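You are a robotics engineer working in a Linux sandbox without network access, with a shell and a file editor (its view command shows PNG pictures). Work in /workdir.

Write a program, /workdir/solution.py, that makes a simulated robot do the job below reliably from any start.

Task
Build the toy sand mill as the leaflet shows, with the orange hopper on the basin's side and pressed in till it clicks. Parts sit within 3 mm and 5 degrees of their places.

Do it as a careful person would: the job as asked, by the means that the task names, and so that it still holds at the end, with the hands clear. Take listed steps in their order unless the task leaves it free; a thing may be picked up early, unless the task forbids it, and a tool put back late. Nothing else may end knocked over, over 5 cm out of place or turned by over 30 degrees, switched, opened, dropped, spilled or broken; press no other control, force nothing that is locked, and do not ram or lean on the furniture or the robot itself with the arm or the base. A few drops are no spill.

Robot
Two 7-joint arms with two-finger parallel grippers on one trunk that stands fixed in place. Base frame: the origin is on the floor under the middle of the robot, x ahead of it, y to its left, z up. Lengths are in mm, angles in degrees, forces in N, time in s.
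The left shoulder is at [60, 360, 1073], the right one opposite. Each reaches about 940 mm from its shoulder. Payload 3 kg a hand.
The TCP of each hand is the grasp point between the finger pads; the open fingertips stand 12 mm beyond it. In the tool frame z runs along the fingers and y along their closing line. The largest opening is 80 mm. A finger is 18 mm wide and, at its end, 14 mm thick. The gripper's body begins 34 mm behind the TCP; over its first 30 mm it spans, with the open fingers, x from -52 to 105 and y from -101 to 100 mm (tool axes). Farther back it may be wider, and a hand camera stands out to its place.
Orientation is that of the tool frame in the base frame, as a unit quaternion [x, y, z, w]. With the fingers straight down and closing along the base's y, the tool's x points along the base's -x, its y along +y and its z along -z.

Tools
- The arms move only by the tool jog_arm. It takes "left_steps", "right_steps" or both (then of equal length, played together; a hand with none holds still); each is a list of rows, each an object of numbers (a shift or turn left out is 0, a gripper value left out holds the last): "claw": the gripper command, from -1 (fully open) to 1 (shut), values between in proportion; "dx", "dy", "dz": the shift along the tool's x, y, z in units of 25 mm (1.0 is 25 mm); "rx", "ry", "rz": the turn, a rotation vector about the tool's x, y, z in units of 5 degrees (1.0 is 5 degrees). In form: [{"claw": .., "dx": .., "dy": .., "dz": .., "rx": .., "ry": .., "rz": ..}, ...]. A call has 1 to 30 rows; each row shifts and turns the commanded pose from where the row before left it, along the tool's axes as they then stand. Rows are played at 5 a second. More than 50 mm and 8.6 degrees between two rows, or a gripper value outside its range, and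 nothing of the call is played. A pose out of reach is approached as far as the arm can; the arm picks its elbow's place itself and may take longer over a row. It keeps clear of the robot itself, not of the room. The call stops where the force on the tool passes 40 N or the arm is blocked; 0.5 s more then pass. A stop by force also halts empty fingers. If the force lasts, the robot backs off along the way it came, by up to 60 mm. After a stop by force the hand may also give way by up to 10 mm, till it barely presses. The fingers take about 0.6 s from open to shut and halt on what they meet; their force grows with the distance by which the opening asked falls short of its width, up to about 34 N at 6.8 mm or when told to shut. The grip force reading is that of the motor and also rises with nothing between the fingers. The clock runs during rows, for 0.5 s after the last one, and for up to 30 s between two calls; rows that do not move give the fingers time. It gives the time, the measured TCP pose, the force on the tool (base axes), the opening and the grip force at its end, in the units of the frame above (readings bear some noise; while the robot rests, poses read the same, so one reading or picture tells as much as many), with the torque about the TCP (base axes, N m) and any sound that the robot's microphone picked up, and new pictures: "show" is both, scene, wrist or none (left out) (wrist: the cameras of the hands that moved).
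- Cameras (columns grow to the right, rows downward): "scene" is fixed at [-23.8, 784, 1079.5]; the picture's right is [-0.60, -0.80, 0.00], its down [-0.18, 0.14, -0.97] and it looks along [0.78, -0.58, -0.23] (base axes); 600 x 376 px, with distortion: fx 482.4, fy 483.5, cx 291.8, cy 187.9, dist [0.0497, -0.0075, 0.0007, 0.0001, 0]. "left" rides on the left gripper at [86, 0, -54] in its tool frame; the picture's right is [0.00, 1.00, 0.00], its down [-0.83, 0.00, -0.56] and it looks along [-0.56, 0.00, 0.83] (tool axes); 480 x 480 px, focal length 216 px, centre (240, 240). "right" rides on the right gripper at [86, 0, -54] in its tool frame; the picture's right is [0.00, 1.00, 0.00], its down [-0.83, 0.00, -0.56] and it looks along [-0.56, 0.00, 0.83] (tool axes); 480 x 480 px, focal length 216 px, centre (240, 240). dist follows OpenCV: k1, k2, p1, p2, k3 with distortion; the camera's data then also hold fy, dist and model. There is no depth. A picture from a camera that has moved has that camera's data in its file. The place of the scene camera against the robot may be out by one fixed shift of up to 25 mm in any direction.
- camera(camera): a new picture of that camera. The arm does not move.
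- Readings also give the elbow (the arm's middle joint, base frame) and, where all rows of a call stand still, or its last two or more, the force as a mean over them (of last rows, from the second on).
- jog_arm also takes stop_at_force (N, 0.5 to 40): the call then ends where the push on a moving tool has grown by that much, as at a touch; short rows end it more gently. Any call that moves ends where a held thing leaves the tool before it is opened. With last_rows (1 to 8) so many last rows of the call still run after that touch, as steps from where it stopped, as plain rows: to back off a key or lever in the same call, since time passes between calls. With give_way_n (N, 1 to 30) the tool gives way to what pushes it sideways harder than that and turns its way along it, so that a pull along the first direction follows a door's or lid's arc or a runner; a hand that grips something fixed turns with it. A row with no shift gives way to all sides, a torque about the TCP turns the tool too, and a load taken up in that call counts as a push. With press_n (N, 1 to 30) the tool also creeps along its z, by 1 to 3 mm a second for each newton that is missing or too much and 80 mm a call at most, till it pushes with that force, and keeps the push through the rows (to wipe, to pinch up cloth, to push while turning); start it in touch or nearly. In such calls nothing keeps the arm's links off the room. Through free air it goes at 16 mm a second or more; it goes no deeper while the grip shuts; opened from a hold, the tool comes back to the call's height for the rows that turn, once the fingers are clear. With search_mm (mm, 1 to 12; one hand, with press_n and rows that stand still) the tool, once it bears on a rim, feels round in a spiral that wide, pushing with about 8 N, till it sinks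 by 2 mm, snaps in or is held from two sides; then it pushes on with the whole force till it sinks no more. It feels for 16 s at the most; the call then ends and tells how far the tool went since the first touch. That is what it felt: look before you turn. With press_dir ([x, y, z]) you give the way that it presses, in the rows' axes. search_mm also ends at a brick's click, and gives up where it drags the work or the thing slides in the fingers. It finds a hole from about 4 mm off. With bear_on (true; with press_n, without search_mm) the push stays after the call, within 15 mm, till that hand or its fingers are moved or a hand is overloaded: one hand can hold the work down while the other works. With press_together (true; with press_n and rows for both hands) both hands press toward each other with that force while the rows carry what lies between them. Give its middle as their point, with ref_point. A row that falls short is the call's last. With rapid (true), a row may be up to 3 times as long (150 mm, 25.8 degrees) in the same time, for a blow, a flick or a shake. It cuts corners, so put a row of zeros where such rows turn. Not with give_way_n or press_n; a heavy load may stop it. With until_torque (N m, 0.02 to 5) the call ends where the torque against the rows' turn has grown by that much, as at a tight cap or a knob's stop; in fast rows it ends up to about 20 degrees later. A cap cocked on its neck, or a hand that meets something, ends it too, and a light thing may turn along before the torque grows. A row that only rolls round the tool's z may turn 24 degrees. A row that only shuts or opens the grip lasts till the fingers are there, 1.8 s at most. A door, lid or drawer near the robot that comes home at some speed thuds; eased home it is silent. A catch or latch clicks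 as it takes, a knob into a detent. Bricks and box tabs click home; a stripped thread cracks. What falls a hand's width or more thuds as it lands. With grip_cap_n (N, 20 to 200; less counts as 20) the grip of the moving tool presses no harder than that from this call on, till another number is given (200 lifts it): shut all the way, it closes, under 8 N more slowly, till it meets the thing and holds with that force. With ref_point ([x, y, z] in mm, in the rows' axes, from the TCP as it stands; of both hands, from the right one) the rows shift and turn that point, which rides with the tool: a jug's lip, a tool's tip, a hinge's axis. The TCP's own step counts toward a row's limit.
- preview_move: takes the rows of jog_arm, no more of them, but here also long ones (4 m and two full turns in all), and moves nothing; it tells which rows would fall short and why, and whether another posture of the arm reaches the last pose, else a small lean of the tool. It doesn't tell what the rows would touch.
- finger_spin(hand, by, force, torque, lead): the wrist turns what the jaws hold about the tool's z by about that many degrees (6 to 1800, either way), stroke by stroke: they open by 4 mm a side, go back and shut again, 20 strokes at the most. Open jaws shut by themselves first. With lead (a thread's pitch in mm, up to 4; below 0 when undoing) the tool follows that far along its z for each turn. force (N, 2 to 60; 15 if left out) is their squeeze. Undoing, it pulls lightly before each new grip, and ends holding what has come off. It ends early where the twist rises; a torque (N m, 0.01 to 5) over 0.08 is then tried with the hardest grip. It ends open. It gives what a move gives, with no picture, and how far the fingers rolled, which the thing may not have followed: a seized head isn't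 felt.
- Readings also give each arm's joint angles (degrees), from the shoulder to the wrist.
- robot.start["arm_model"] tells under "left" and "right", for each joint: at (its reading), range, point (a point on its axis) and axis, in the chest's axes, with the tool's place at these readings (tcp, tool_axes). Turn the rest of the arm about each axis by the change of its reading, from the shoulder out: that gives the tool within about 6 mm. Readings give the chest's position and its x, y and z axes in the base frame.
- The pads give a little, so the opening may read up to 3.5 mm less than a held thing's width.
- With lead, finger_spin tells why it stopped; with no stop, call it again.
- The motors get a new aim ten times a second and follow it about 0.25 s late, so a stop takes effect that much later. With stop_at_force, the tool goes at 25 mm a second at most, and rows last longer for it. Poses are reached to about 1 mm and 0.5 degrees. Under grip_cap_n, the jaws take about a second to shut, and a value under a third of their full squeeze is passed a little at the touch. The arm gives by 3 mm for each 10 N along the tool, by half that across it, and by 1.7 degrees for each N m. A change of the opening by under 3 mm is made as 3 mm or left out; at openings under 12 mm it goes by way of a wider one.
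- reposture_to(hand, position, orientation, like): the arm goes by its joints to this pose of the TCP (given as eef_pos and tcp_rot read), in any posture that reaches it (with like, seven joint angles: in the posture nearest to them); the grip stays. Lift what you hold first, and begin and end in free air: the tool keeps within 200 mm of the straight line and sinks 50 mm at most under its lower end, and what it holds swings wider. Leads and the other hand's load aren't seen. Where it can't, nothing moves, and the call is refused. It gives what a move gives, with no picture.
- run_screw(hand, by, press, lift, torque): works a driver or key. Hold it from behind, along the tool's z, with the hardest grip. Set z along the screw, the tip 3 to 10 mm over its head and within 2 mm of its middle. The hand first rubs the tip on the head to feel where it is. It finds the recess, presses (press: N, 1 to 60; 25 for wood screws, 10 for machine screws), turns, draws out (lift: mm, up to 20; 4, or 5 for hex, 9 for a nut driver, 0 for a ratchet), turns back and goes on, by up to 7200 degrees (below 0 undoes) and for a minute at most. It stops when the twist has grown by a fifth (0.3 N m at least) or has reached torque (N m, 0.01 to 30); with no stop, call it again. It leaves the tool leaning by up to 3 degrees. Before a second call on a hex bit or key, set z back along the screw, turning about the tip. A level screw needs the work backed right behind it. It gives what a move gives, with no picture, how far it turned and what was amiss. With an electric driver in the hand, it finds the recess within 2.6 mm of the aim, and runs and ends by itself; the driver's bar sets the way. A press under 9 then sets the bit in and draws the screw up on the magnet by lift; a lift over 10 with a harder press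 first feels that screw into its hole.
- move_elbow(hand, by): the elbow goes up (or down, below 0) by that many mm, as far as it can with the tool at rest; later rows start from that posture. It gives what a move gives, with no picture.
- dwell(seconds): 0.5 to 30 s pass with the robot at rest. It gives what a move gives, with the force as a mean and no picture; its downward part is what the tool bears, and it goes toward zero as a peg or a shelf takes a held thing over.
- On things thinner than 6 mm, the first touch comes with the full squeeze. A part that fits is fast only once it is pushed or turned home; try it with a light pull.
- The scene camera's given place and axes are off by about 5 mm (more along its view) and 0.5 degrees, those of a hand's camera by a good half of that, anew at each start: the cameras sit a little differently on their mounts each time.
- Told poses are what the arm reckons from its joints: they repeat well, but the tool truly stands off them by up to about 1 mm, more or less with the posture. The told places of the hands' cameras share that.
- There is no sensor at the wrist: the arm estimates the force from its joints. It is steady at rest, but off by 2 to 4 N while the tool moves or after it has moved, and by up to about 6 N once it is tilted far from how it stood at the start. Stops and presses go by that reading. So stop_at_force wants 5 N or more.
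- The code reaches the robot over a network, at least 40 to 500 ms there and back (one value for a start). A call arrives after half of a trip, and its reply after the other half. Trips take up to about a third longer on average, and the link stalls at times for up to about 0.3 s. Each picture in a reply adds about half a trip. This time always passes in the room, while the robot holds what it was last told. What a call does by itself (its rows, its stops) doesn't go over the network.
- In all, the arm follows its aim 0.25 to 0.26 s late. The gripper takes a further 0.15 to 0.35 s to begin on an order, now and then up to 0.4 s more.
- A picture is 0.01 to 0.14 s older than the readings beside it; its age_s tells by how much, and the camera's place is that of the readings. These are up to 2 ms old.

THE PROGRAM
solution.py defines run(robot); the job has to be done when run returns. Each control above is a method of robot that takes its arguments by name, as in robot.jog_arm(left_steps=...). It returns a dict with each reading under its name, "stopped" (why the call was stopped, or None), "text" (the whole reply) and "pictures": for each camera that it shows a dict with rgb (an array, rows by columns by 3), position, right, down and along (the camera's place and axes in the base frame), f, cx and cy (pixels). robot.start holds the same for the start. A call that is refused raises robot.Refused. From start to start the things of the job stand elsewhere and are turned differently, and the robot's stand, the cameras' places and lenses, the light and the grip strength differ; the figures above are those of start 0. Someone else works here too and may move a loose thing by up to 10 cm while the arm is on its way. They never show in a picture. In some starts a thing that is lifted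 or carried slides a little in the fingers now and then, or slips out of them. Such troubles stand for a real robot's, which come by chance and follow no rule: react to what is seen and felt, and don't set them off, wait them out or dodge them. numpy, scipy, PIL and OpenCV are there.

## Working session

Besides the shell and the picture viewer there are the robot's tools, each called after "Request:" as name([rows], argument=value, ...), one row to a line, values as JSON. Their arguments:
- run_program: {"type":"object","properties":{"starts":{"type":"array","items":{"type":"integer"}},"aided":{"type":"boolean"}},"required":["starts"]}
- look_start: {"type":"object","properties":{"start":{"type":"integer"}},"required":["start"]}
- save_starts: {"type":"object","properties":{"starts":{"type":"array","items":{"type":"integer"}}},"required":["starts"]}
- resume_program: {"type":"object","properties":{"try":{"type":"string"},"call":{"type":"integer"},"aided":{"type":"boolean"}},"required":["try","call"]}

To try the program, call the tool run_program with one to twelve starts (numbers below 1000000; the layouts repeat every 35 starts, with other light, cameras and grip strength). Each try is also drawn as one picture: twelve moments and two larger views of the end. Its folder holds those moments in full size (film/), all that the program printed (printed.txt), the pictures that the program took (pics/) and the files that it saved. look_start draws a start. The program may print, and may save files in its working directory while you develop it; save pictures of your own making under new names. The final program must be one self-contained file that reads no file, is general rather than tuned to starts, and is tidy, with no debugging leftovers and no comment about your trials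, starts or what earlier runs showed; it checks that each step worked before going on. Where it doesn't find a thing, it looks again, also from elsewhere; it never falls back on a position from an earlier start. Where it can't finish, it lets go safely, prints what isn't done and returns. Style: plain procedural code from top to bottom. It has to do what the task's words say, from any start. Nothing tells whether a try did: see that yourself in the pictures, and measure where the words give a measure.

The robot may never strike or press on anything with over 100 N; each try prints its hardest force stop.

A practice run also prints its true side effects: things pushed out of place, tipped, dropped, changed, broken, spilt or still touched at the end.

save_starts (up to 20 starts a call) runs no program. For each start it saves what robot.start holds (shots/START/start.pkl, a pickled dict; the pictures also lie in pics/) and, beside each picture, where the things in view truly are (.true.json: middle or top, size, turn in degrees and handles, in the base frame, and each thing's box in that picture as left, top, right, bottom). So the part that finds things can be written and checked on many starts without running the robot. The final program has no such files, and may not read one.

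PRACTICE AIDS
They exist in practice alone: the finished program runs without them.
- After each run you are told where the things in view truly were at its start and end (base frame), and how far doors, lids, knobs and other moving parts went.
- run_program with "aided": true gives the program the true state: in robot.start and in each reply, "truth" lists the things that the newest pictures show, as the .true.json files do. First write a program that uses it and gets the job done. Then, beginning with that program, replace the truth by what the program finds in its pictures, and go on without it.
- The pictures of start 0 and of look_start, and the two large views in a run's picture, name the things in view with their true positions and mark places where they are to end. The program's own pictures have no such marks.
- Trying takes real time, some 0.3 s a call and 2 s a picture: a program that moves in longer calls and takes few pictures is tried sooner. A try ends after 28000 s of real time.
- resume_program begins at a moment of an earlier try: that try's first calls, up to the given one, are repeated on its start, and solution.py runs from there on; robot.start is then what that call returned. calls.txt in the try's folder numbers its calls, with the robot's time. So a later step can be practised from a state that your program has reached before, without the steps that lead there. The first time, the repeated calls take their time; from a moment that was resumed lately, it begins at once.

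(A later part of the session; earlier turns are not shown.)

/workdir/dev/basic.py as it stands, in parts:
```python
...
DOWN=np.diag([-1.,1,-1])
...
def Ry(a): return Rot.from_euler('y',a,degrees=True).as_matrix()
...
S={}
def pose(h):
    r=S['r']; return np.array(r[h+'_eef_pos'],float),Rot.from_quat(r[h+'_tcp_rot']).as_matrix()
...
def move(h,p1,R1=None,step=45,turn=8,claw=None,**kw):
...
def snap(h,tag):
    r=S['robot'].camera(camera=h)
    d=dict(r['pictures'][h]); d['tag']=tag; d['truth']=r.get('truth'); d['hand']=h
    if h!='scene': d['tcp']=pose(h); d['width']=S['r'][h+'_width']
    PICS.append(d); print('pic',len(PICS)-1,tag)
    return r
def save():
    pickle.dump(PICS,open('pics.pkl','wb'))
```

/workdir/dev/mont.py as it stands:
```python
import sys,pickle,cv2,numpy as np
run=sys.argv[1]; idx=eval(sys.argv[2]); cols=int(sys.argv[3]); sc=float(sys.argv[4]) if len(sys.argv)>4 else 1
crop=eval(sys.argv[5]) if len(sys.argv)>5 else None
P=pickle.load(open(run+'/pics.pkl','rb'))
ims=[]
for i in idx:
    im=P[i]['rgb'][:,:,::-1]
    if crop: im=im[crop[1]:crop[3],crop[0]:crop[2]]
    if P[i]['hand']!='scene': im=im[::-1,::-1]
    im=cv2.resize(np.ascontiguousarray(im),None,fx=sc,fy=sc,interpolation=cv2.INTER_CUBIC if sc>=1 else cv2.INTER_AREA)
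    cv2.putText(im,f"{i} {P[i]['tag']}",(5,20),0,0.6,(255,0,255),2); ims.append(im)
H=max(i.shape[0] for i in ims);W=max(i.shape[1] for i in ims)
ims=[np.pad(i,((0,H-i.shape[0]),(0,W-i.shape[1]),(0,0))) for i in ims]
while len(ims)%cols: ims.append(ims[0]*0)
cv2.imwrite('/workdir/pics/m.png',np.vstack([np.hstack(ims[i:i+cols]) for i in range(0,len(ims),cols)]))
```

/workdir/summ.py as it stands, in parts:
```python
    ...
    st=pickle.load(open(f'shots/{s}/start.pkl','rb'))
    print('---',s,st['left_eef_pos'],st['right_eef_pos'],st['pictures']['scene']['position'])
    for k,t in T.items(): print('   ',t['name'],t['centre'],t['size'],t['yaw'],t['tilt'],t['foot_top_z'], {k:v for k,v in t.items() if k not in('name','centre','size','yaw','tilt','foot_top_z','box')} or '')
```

Request:
run_program(starts=[7], aided=true)

```text
start 7: the program ran to its end; ended at 194 s after 160 calls; force stops 0; side effects: none; picture: runs/005_start7/film.png
truly, at the start (base frame, mm): yellow mill base middle [613.0, -103.0, 750.0], turned -160.0 degrees; blue side frame middle [573.0, 250.0, 773.0], turned 3.0 degrees; blue side frame middle [645.0, 211.0, 773.0], turned 175.0 degrees; red paddle wheel middle [449.0, 208.0, 771.0], turned 29.0 degrees; green side frame middle [506.0, -251.0, 785.0], turned 148.0 degrees; green side frame middle [572.0, -390.0, 785.0], turned 46.0 degrees; red paddle wheel middle [456.0, -1.0, 771.0], turned -169.0 degrees; white bridge middle [538.0, 365.0, 764.0], turned -67.0 degrees; purple strainer middle [447.0, -118.0, 755.0], turned 172.0 degrees; pink flag middle [605.0, 110.0, 781.0], turned -161.0 degrees; orange hopper middle [788.0, -143.0, 765.0], turned -121.0 degrees; tennis ball middle [808.0, -387.0, 775.0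], turned 65.0 degrees; black trinket dish middle [808.0, -387.0, 748.0], turned -115.0 degrees; sand mill leaflet middle [957.0, 85.0, 870.0], turned -86.0 degrees
truly, at the end (base frame, mm): yellow mill base middle [613.0, -103.0, 750.0], turned -160.0 degrees; blue side frame middle [573.0, 250.0, 773.0], turned 3.0 degrees; blue side frame middle [645.0, 211.0, 773.0], turned 175.0 degrees; red paddle wheel middle [449.0, 208.0, 771.0], turned 29.0 degrees; green side frame middle [506.0, -251.0, 785.0], turned 148.0 degrees; green side frame middle [572.0, -390.0, 785.0], turned 46.0 degrees; red paddle wheel middle [456.0, -1.0, 771.0], turned -169.0 degrees; white bridge middle [538.0, 365.0, 764.0], turned -67.0 degrees; purple strainer middle [447.0, -118.0, 755.0], turned 172.0 degrees; pink flag middle [605.0, 110.0, 781.0], turned -161.0 degrees; orange hopper middle [739.0, -221.0, 765.0], turned -121.0 degrees; tennis ball middle [808.0, -387.0, 775.0], turned 65.0 degrees; black trinket dish middle [808.0, -387.0, 748.0], turned -115.0 degrees
 -177
left t 147.7 to [566.3 242.6 833. ] err [ 0.6  0.3 -0.3] [0.   0.   0.52] F [-0.7, -0.4, -1.6] w 80.0 [-33.2, 27.7, 43.4, 131.3, -35.8, 33.0, -93.6] None
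pic 35 blue -132
left t 150.9 to [573.5 240.  833. ] err [-0.1  0.5 -0.7] [ 0.09 -0.24 -0.25] F [-0.6, 0.3, -0.8] w 80.0 [-23.8, 25.2, 34.6, 130.7, -28.4, 31.0, -54.2] None
pic 36 blue -87
left t 154.2 to [580.4 243.3 833. ] err [ 0.2 -0.4 -0.7] [-0.15 -0.07  0.06] F [-1.2, -1.0, -0.7] w 80.0 [-16.6, 24.1, 27.6, 129.8, -21.6, 30.4, -14.2] None
pic 37 blue -42
left t 157.4 to [583.  250.5 833. ] err [-0.1  0.4  0.9] [-0.12  0.34  0.21] F [-0.2, -0.3, -0.5] w 80.0 [-8.2, 22.3, 18.9, 130.0, -14.0, 29.8, 24.8] None
pic 38 blue 3
left t 160.7 to [579.7 257.4 833. ] err [ 0.3 -0.  -0.3] [ 0.1   0.05 -0.35] F [-0.5, -0.2, -1.2] w 80.0 [0.6, 21.0, 9.9, 131.2, -7.8, 28.4, 64.4] None
pic 39 blue 48
left t 163.9 to [572.5 260.  833. ] err [-0.2 -0.4  0.6] [ 0.09 -0.4   0.24] F [0.2, -0.5, -1.0] w 80.0 [9.7, 19.5, 1.3, 133.2, -1.5, 26.9, 105.4] None
pic 40 blue 93
left t 167.1 to [572.3 259.6 908. ] err [ 0.8 -0.5 -1. ] [ 0.16  0.   -0.32] F [-0.9, 0.3, -0.9] w 80.0 [9.8, 10.1, 1.4, 132.8, -0.8, 36.8, 104.7] None
left t 169.3 to [609.4 119.  908. ] err [0.7 1.9 0.9] [0.01 0.41 0.27] F [-1.4, -0.3, -1.6] w 80.0 [12.8, 21.2, 11.0, 115.8, -5.6, 43.9, 91.4] None
left t 171.1 to [609.4 119.  848. ] err [ 0.1 -0.8 -0.5] [-0.26 -0.02 -0.24] F [-0.4, -0.3, -1.0] w 80.0 [14.0, 27.8, 9.7, 116.4, -7.4, 36.2, 92.3] None
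pic 41 pink 64
left t 174.4 to [614.5 113.3 848. ] err [-0.5 -0.1  0.4] [ 0.24 -0.08  0.23] F [-0.9, 0.8, -0.4] w 80.0 [7.3, 29.5, 17.0, 114.5, -13.9, 38.0, 52.5] None
pic 42 pink 19
left t 177.6 to [614.  105.6 848. ] err [ 0.  -0.2 -0.6] [ 0.11 -0.03 -0.24] F [-0.2, 0.3, -0.7] w 80.0 [-0.7, 31.8, 26.1, 113.4, -21.5, 39.5, 12.7] None
pic 43 pink -26
left t 180.8 to [608.3 100.5 848. ] err [0.4 0.4 0.3] [-0.2  -0.28 -0.2 ] F [0.1, 0.3, -1.2] w 80.0 [-7.6, 33.6, 33.8, 113.9, -28.2, 40.4, -27.5] None
pic 44 pink -71
left t 184.0 to [600.6 101.  848. ] err [-0.2 -0.  -0.2] [0.13 0.22 0.01] F [-0.2, -0.1, -0.8] w 80.0 [-15.4, 36.5, 42.5, 114.5, -36.0, 43.1, -67.1] None
pic 45 pink -116
left t 187.3 to [595.5 106.7 848. ] err [-0.2 -1.2 -0.3] [-0.24  0.08  0.23] F [0.0, -0.8, -0.6] w 80.0 [-22.3, 39.5, 49.4, 115.4, -42.8, 45.0, -107.9] None
pic 46 pink -161
left t 193.5 to [ 450.  420. 1100.] err [-0.9 -0.8  1.4] [ 0.34 -0.23  0.23] F [-0.1, -0.4, -1.5] w 80.0 [-58.8, -40.5, 42.9, 141.4, 27.4, 72.3, -32.1] None
```

```bash
cd /workdir; python3 dev/mont.py runs/005_start7 "[0,1,3,5,11,12,15,16,17,21,22,23]" 4 1 "(0,0,480,400)"
```

```text
(no output)
```

View /workdir/pics/m.png

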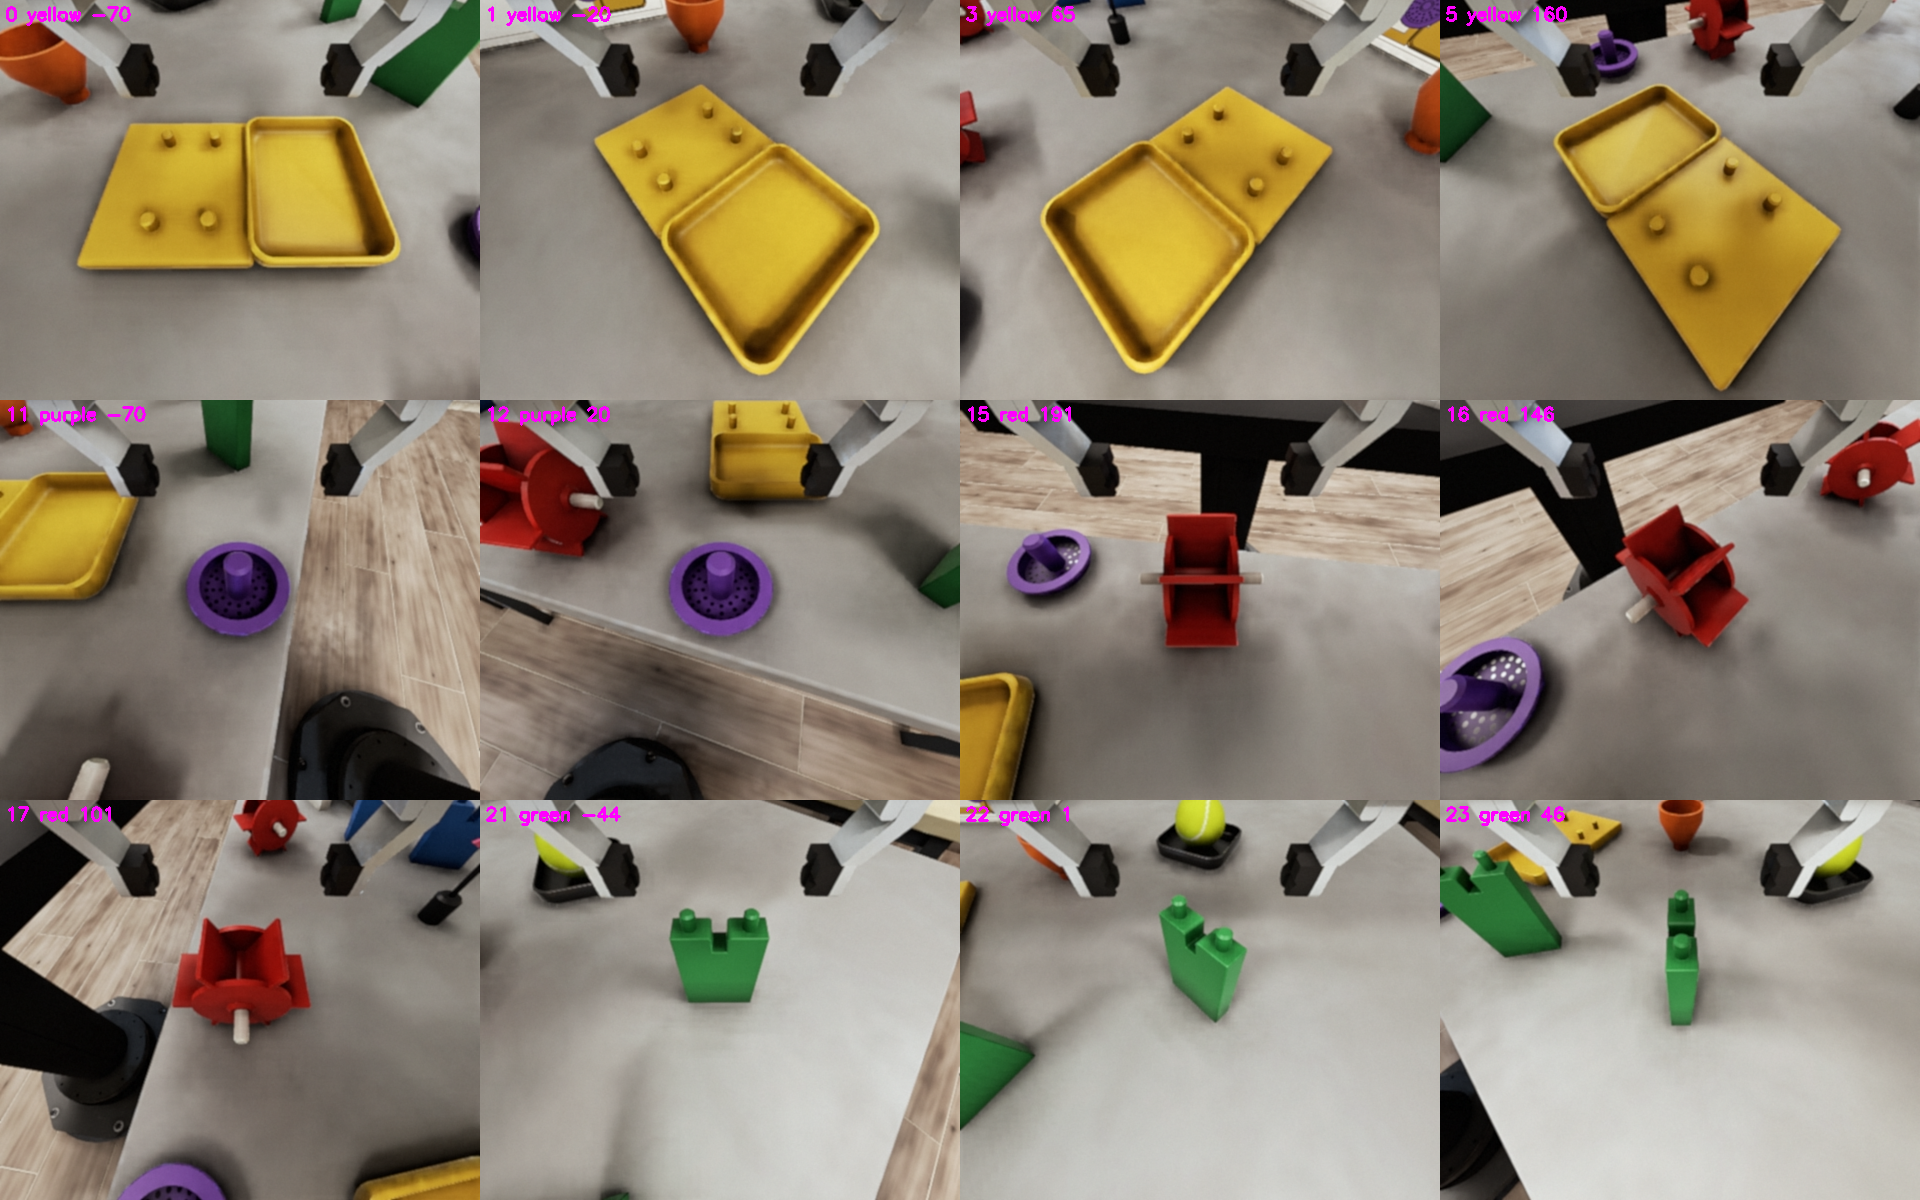

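```bash
cd /workdir; python3 dev/mont.py runs/005_start7 "[27,28,29,31,34,35,36,41,42,43,7,9]" 4 1 "(0,0,480,400)"
```

```text
(no output)
```

View /workdir/pics/m.png

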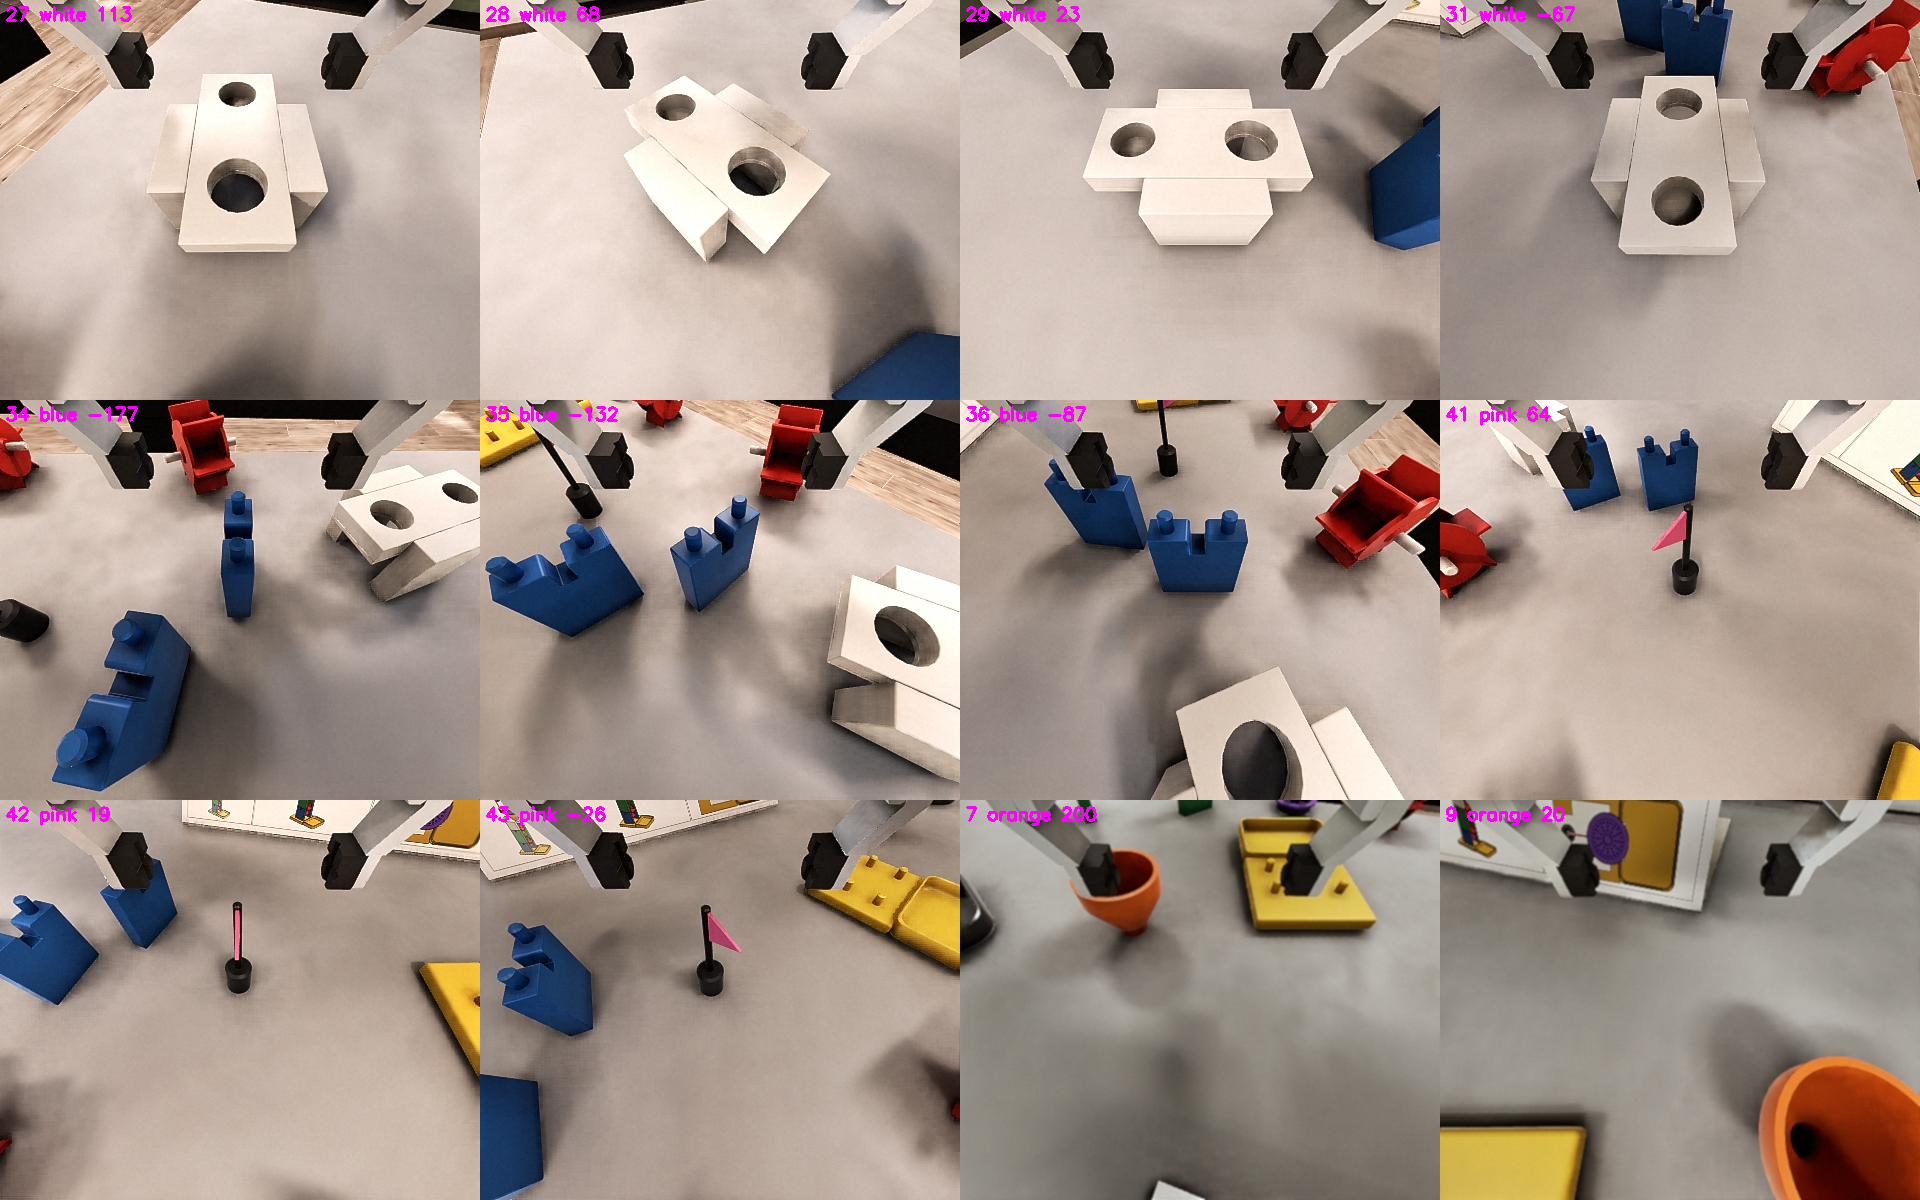

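```bash
cd /workdir; cat > dev/rect.py <<'E'
import sys,pickle,cv2,numpy as np
from scipy.spatial.transform import Rotation as Rot
def Rz(a): return Rot.from_euler('z',a,degrees=True).as_matrix()
def rect(p,o,u,v,ur,vr,sc=5):
    U,V=np.meshgrid(np.arange(ur[0],ur[1],1/sc),np.arange(vr[1],vr[0],-1/sc))
    P=o+U[...,None]*u+V[...,None]*v-p['position']
    z=P@p['along']
    im=cv2.remap(p['rgb'][:,:,::-1],(P@p['right']/z*p['f']+p['cx']-.5).astype('f4'),(P@p['down']/z*p['f']+p['cy']-.5).astype('f4'),cv2.INTER_CUBIC)
    ov=im.copy()
    for a in range(-200,200,10):
        x=int((a-ur[0])*sc); y=int((vr[1]-a)*sc)
        cv2.line(ov,(x,0),(x,5000),(255,255,0),1); cv2.line(ov,(0,y),(5000,y),(255,255,0),1)
    im=cv2.addWeighted(im,.7,ov,.3,0)
    for a in range(-200,200,20):
        x=int((a-ur[0])*sc); y=int((vr[1]-a)*sc)
        cv2.putText(im,str(a),(x,12),0,.4,(255,0,255),1);cv2.putText(im,str(a),(0,y),0,.4,(255,0,255),1)
    return im
def sheet(ims,cols,name='/workdir/pics/m.png'):
    rows=[]
    for i in range(0,len(ims),cols):
        r=ims[i:i+cols]; H=max(a.shape[0] for a in r)
        rows.append(np.hstack([np.pad(a,((0,H-a.shape[0]),(0,2),(0,0))) for a in r]))
    W=max(r.shape[1] for r in rows)
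    cv2.imwrite(name,np.vstack([np.pad(r,((0,2),(0,W-r.shape[1]),(0,0))) for r in rows]))
if __name__=='__main__':
    P=pickle.load(open('runs/005_start7/pics.pkl','rb'))
    Z=np.array([0,0,1.])
    def top(i,c,yaw,z,ur,vr): R=Rz(yaw); return rect(P[i],np.array([*c,738+z]),R[:,0],R[:,1],ur,vr,4)
    def side(i,c,yaw,y,ur,vr): R=Rz(yaw); return rect(P[i],np.array([*c,738])+R[:,1]*y,R[:,0],Z,ur,vr,4)
    f=cv2.resize(np.ascontiguousarray(P[42]['rgb'][290:420,0:180,::-1][::-1,::-1]),None,fx=3.5,fy=3.5,interpolation=cv2.INTER_CUBIC)
    f=(255*(f/255.)**.6).astype('u1')
    sheet([top(0,(613,-103),-160,14,(-90,90),(-60,60)),top(29,(538,365),-67,52,(-55,55),(-45,45)),side(36,(573,250),3,8,(-35,35),(-5,80)),side(17,(456,-1),-169,18,(-45,45),(-5,80)),side(41,(605,110),-161,0,(-35,35),(-5,95)),f],3)
E
python3 dev/rect.py
```

```text
(no output)
```

View /workdir/pics/m.png

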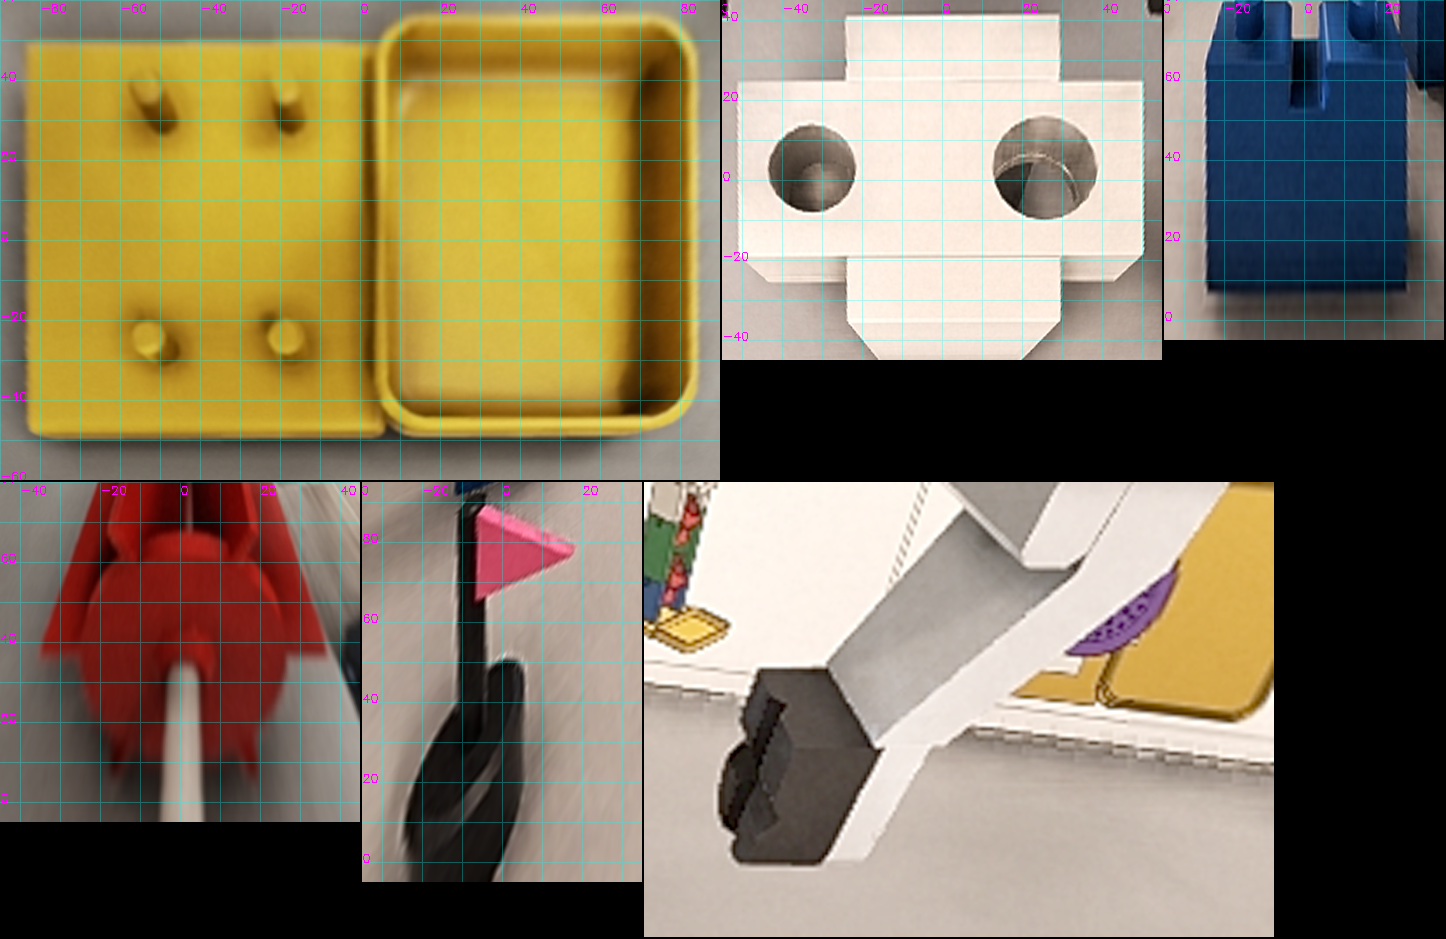

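```bash
cd /workdir; python3 - <<'E'
import pickle,numpy as np
np.set_printoptions(suppress=True,precision=4,linewidth=200)
from scipy.spatial.transform import Rotation as Rot
P=pickle.load(open('runs/005_start7/pics.pkl','rb'))
for p in P[::5]:
    t,R=p['tcp']; C=np.c_[p['right'],p['down'],p['along']]
    print(p['hand'],(R.T@(p['position']-t)).round(1),(R.T@C).T.ravel(),p['f'])
for s in range(12):
    st=pickle.load(open(f'shots/{s}/start.pkl','rb'))
    for h in('left','right'):
        p=st['pictures'][h]; t=np.array(st[h+'_eef_pos']); R=Rot.from_quat(st[h+'_tcp_rot']).as_matrix(); C=np.c_[p['right'],p['down'],p['along']]
        print(s,h,(R.T@(p['position']-t)).round(1),(R.T@C).T.ravel(),p['f'],p['cx'],p['cy'],st[h+'_tcp_rot'])
E
cat dev/basic.py > solution.py; cat >> solution.py <<'E'
def run(robot):
    S['robot']=robot; S['r']=robot.start
    T=robot.start['truth']; z0=T[0]['foot_top_z'][0]
    move('left',[400,450,1100],DOWN); move('right',[400,-450,1100],DOWN)
    for name in ['yellow','orange','purple','white','pink','blue','green','red']:
        for k,(dy,tilt,back,hz) in enumerate([(0,35,90,140),(0,35,90,140),(-70,30,70,140),(0,0,40,125),(70,30,70,140),(170,0,20,125)]):
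            c=min([np.array(t['centre']) for t in T if t['name'].startswith(name)],key=lambda c:c[0])
            h='left' if c[1]>0 else 'right'; sg=1 if h=='left' else -1
            if k==0:
                o='left' if h=='right' else 'right'
                if abs(pose(o)[0][1])<440 or pose(o)[0][2]<1050: move(o,[400,-450*sg,1100],DOWN)
                hh=h
            if h!=hh or c[0]>760: break
            az=np.degrees(np.arctan2(c[1]-360*sg,c[0]-60))
            yaw=az-sg*dy
            R=Rz(yaw)@Ry(-tilt)@DOWN
            p=np.array([c[0],c[1],z0+hz])-Rz(yaw)@np.array([back if tilt else -back,0,0])
            move(h,p,R); S['r']=robot.dwell(seconds=0.5); r=snap(h,name+' %d'%yaw)
            N=[t for t in r['truth'] if t['name'].startswith(name)]
            if len(N)==len([t for t in T if t['name'].startswith(name)]): T=[t for t in T if not t['name'].startswith(name)]+N
            if k==5: move(h,p+[0,0,40],Rz(az-sg*60)@DOWN)
    save()
E
```

```text
right [ 85.7   0.4 -54.2] [ 0.0013  1.      0.0012 -0.8267  0.0017 -0.5626 -0.5627 -0.0003  0.8267] 215.9
right [ 86.1   0.5 -54.1] [ 0.      1.     -0.0032 -0.8287 -0.0019 -0.5596 -0.5596  0.0027  0.8287] 215.9
right [ 86.1   0.9 -54. ] [ 0.0032  1.      0.0013 -0.8257  0.0033 -0.5642 -0.5641  0.0007  0.8257] 215.9
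right [ 86.6   1.4 -53.1] [ 0.0006  1.      0.0001 -0.828   0.0006 -0.5609 -0.5609  0.0004  0.8279] 215.9
right [ 86.    0.6 -53.6] [ 0.0044  1.     -0.0001 -0.8257  0.0037 -0.5641 -0.5641  0.0027  0.8257] 215.9
right [ 86.    1.  -54.2] [-0.0018  1.      0.0014 -0.827  -0.0007 -0.5622 -0.5622 -0.0021  0.827 ] 215.9
left [ 86.   -1.3 -54.3] [ 0.0051  1.      0.0003 -0.8266  0.0042 -0.5628 -0.5629  0.0027  0.8266] 215.9
left [ 85.9  -0.7 -53.5] [-0.003   1.     -0.0007 -0.8266 -0.0029 -0.5629 -0.5629 -0.0012  0.8266] 215.9
left [ 86.   -0.5 -53.3] [-0.0043  1.     -0.0004 -0.8264 -0.0039 -0.563  -0.5628 -0.0021  0.8265] 215.9
left [ 85.9  -1.4 -54.1] [ 0.0054  0.9999 -0.0011 -0.8261  0.0037 -0.5635 -0.5634  0.0039  0.8262] 215.9
0 left [ 85.9  -1.2 -54. ] [-0.0003  1.      0.0012 -0.828   0.0004 -0.5607 -0.5607 -0.0011  0.828 ] 215.9 240.0 240.0 [0.0, 1.0, 0.0, 0.0]
0 right [ 85.9   0.8 -54.2] [-0.0001  1.      0.0007 -0.8277  0.0003 -0.561  -0.561  -0.0006  0.8277] 215.9 240.0 240.0 [0.0, 1.0, 0.0, 0.0]
1 left [ 86.1  -0.7 -53.8] [-0.0011  1.      0.0018 -0.8262  0.     -0.5635 -0.5635 -0.002   0.8262] 215.9 240.0 240.0 [-0.001, 1.0, 0.0, -0.001]
1 right [ 86.1   1.  -54. ] [ 0.0006  1.      0.0017 -0.8264  0.0016 -0.5632 -0.5632 -0.001   0.8264] 215.9 240.0 240.0 [0.001, 1.0, 0.0, -0.001]
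2 left [ 85.9  -0.9 -54.1] [ 0.0007  1.     -0.0003 -0.826   0.0004 -0.5637 -0.5637  0.0006  0.826 ] 215.9 240.0 240.0 [0.0, 1.0, 0.0, 0.0]
2 right [ 86.    0.6 -53.6] [ 0.0008  1.      0.0003 -0.8261  0.0008 -0.5634 -0.5634  0.0002  0.8261] 215.9 240.0 240.0 [0.0, 1.0, 0.0, 0.0]
3 left [ 86.4  -0.9 -54. ] [ 0.0002  1.      0.0027 -0.826   0.0017 -0.5636 -0.5636 -0.0021  0.826 ] 215.9 240.0 240.0 [0.0, 1.0, 0.0, 0.0]
3 right [ 86.2   1.  -54.2] [-0.0006  1.      0.0028 -0.8269  0.0011 -0.5624 -0.5624 -0.0027  0.8269] 215.9 240.0 240.0 [0.0, 1.0, 0.0, 0.0]
4 left [ 86.   -1.  -53.9] [ 0.002   1.      0.     -0.8277  0.0018 -0.5611 -0.5611  0.0012  0.8277] 215.9 240.0 240.0 [0.0, 1.0, 0.0, 0.0]
4 right [ 85.8   1.  -54.2] [ 0.0007  1.     -0.0004 -0.8278  0.0004 -0.561  -0.561   0.0007  0.8278] 215.9 240.0 240.0 [0.0, 1.0, 0.0, 0.0]
5 left [ 85.8  -0.9 -53.9] [ 0.0019  1.      0.001  -0.8268  0.0021 -0.5625 -0.5625  0.0003  0.8268] 215.9 240.0 240.0 [0.0, 1.0, 0.0, 0.0]
5 right [ 86.2   0.8 -54. ] [ 0.0015  1.      0.0003 -0.8266  0.0014 -0.5627 -0.5627  0.0006  0.8266] 215.9 240.0 240.0 [0.0, 1.0, 0.0, 0.0]
6 left [ 85.9  -1.2 -54.2] [-0.0003  1.     -0.0005 -0.8268 -0.0006 -0.5625 -0.5625  0.0002  0.8268] 215.9 240.0 240.0 [0.0, 1.0, 0.0, 0.0]
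6 right [ 86.3   1.  -54.2] [-0.0008  1.      0.0002 -0.8269 -0.0006 -0.5623 -0.5623 -0.0006  0.8269] 215.9 240.0 240.0 [-0.001, 1.0, 0.0, 0.0]
7 left [ 85.8  -1.3 -53.9] [ 0.0016  1.      0.0005 -0.827   0.0016 -0.5622 -0.5622  0.0005  0.827 ] 215.9 240.0 240.0 [0.0, 1.0, 0.0, 0.0]
7 right [ 86.    1.  -54.4] [ 0.0015  1.      0.0012 -0.8273  0.0019 -0.5617 -0.5617 -0.0001  0.8273] 215.9 240.0 240.0 [0.0, 1.0, 0.0, 0.001]
8 left [ 85.9  -0.7 -54. ] [ 0.0008  1.      0.0008 -0.8269  0.0011 -0.5624 -0.5624 -0.0003  0.8269] 215.9 240.0 240.0 [-0.001, 1.0, -0.001, 0.0]
8 right [ 86.    1.1 -54.2] [ 0.0001  1.      0.0017 -0.8267  0.001  -0.5625 -0.5625 -0.0013  0.8268] 215.9 240.0 240.0 [-0.001, 1.0, 0.0, 0.0]
9 left [ 86.   -1.2 -54. ] [-0.0018  1.     -0.0003 -0.8272 -0.0016 -0.5619 -0.5619 -0.0007  0.8272] 215.9 240.0 240.0 [0.0, 1.0, 0.0, 0.0]
9 right [ 86.    0.7 -54.1] [-0.0015  1.     -0.0007 -0.8273 -0.0016 -0.5619 -0.5619 -0.0003  0.8273] 215.9 240.0 240.0 [0.0, 1.0, 0.0, 0.0]
10 left [ 86.1  -1.1 -54.1] [ 0.0014  1.      0.0003 -0.8277  0.0013 -0.5612 -0.5612  0.0005  0.8277] 215.9 240.0 240.0 [0.0, 1.0, 0.001, -0.001]
10 right [ 86.1   0.9 -54.2] [ 0.0004  1.     -0.0003 -0.828   0.0003 -0.5607 -0.5607  0.0004  0.828 ] 215.9 240.0 240.0 [0.0, 1.0, 0.0, 0.0]
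11 left [ 86.1  -0.9 -54. ] [ 0.0013  1.     -0.0011 -0.8275  0.0005 -0.5614 -0.5614  0.0015  0.8275] 215.9 240.0 240.0 [0.002, 1.0, 0.0, 0.0]
11 right [ 86.2   0.9 -54.1] [-0.0004  1.     -0.0003 -0.8284 -0.0005 -0.5602 -0.5602  0.      0.8284] 215.9 240.0 240.0 [0.0, 1.0, 0.0, 0.0]
```

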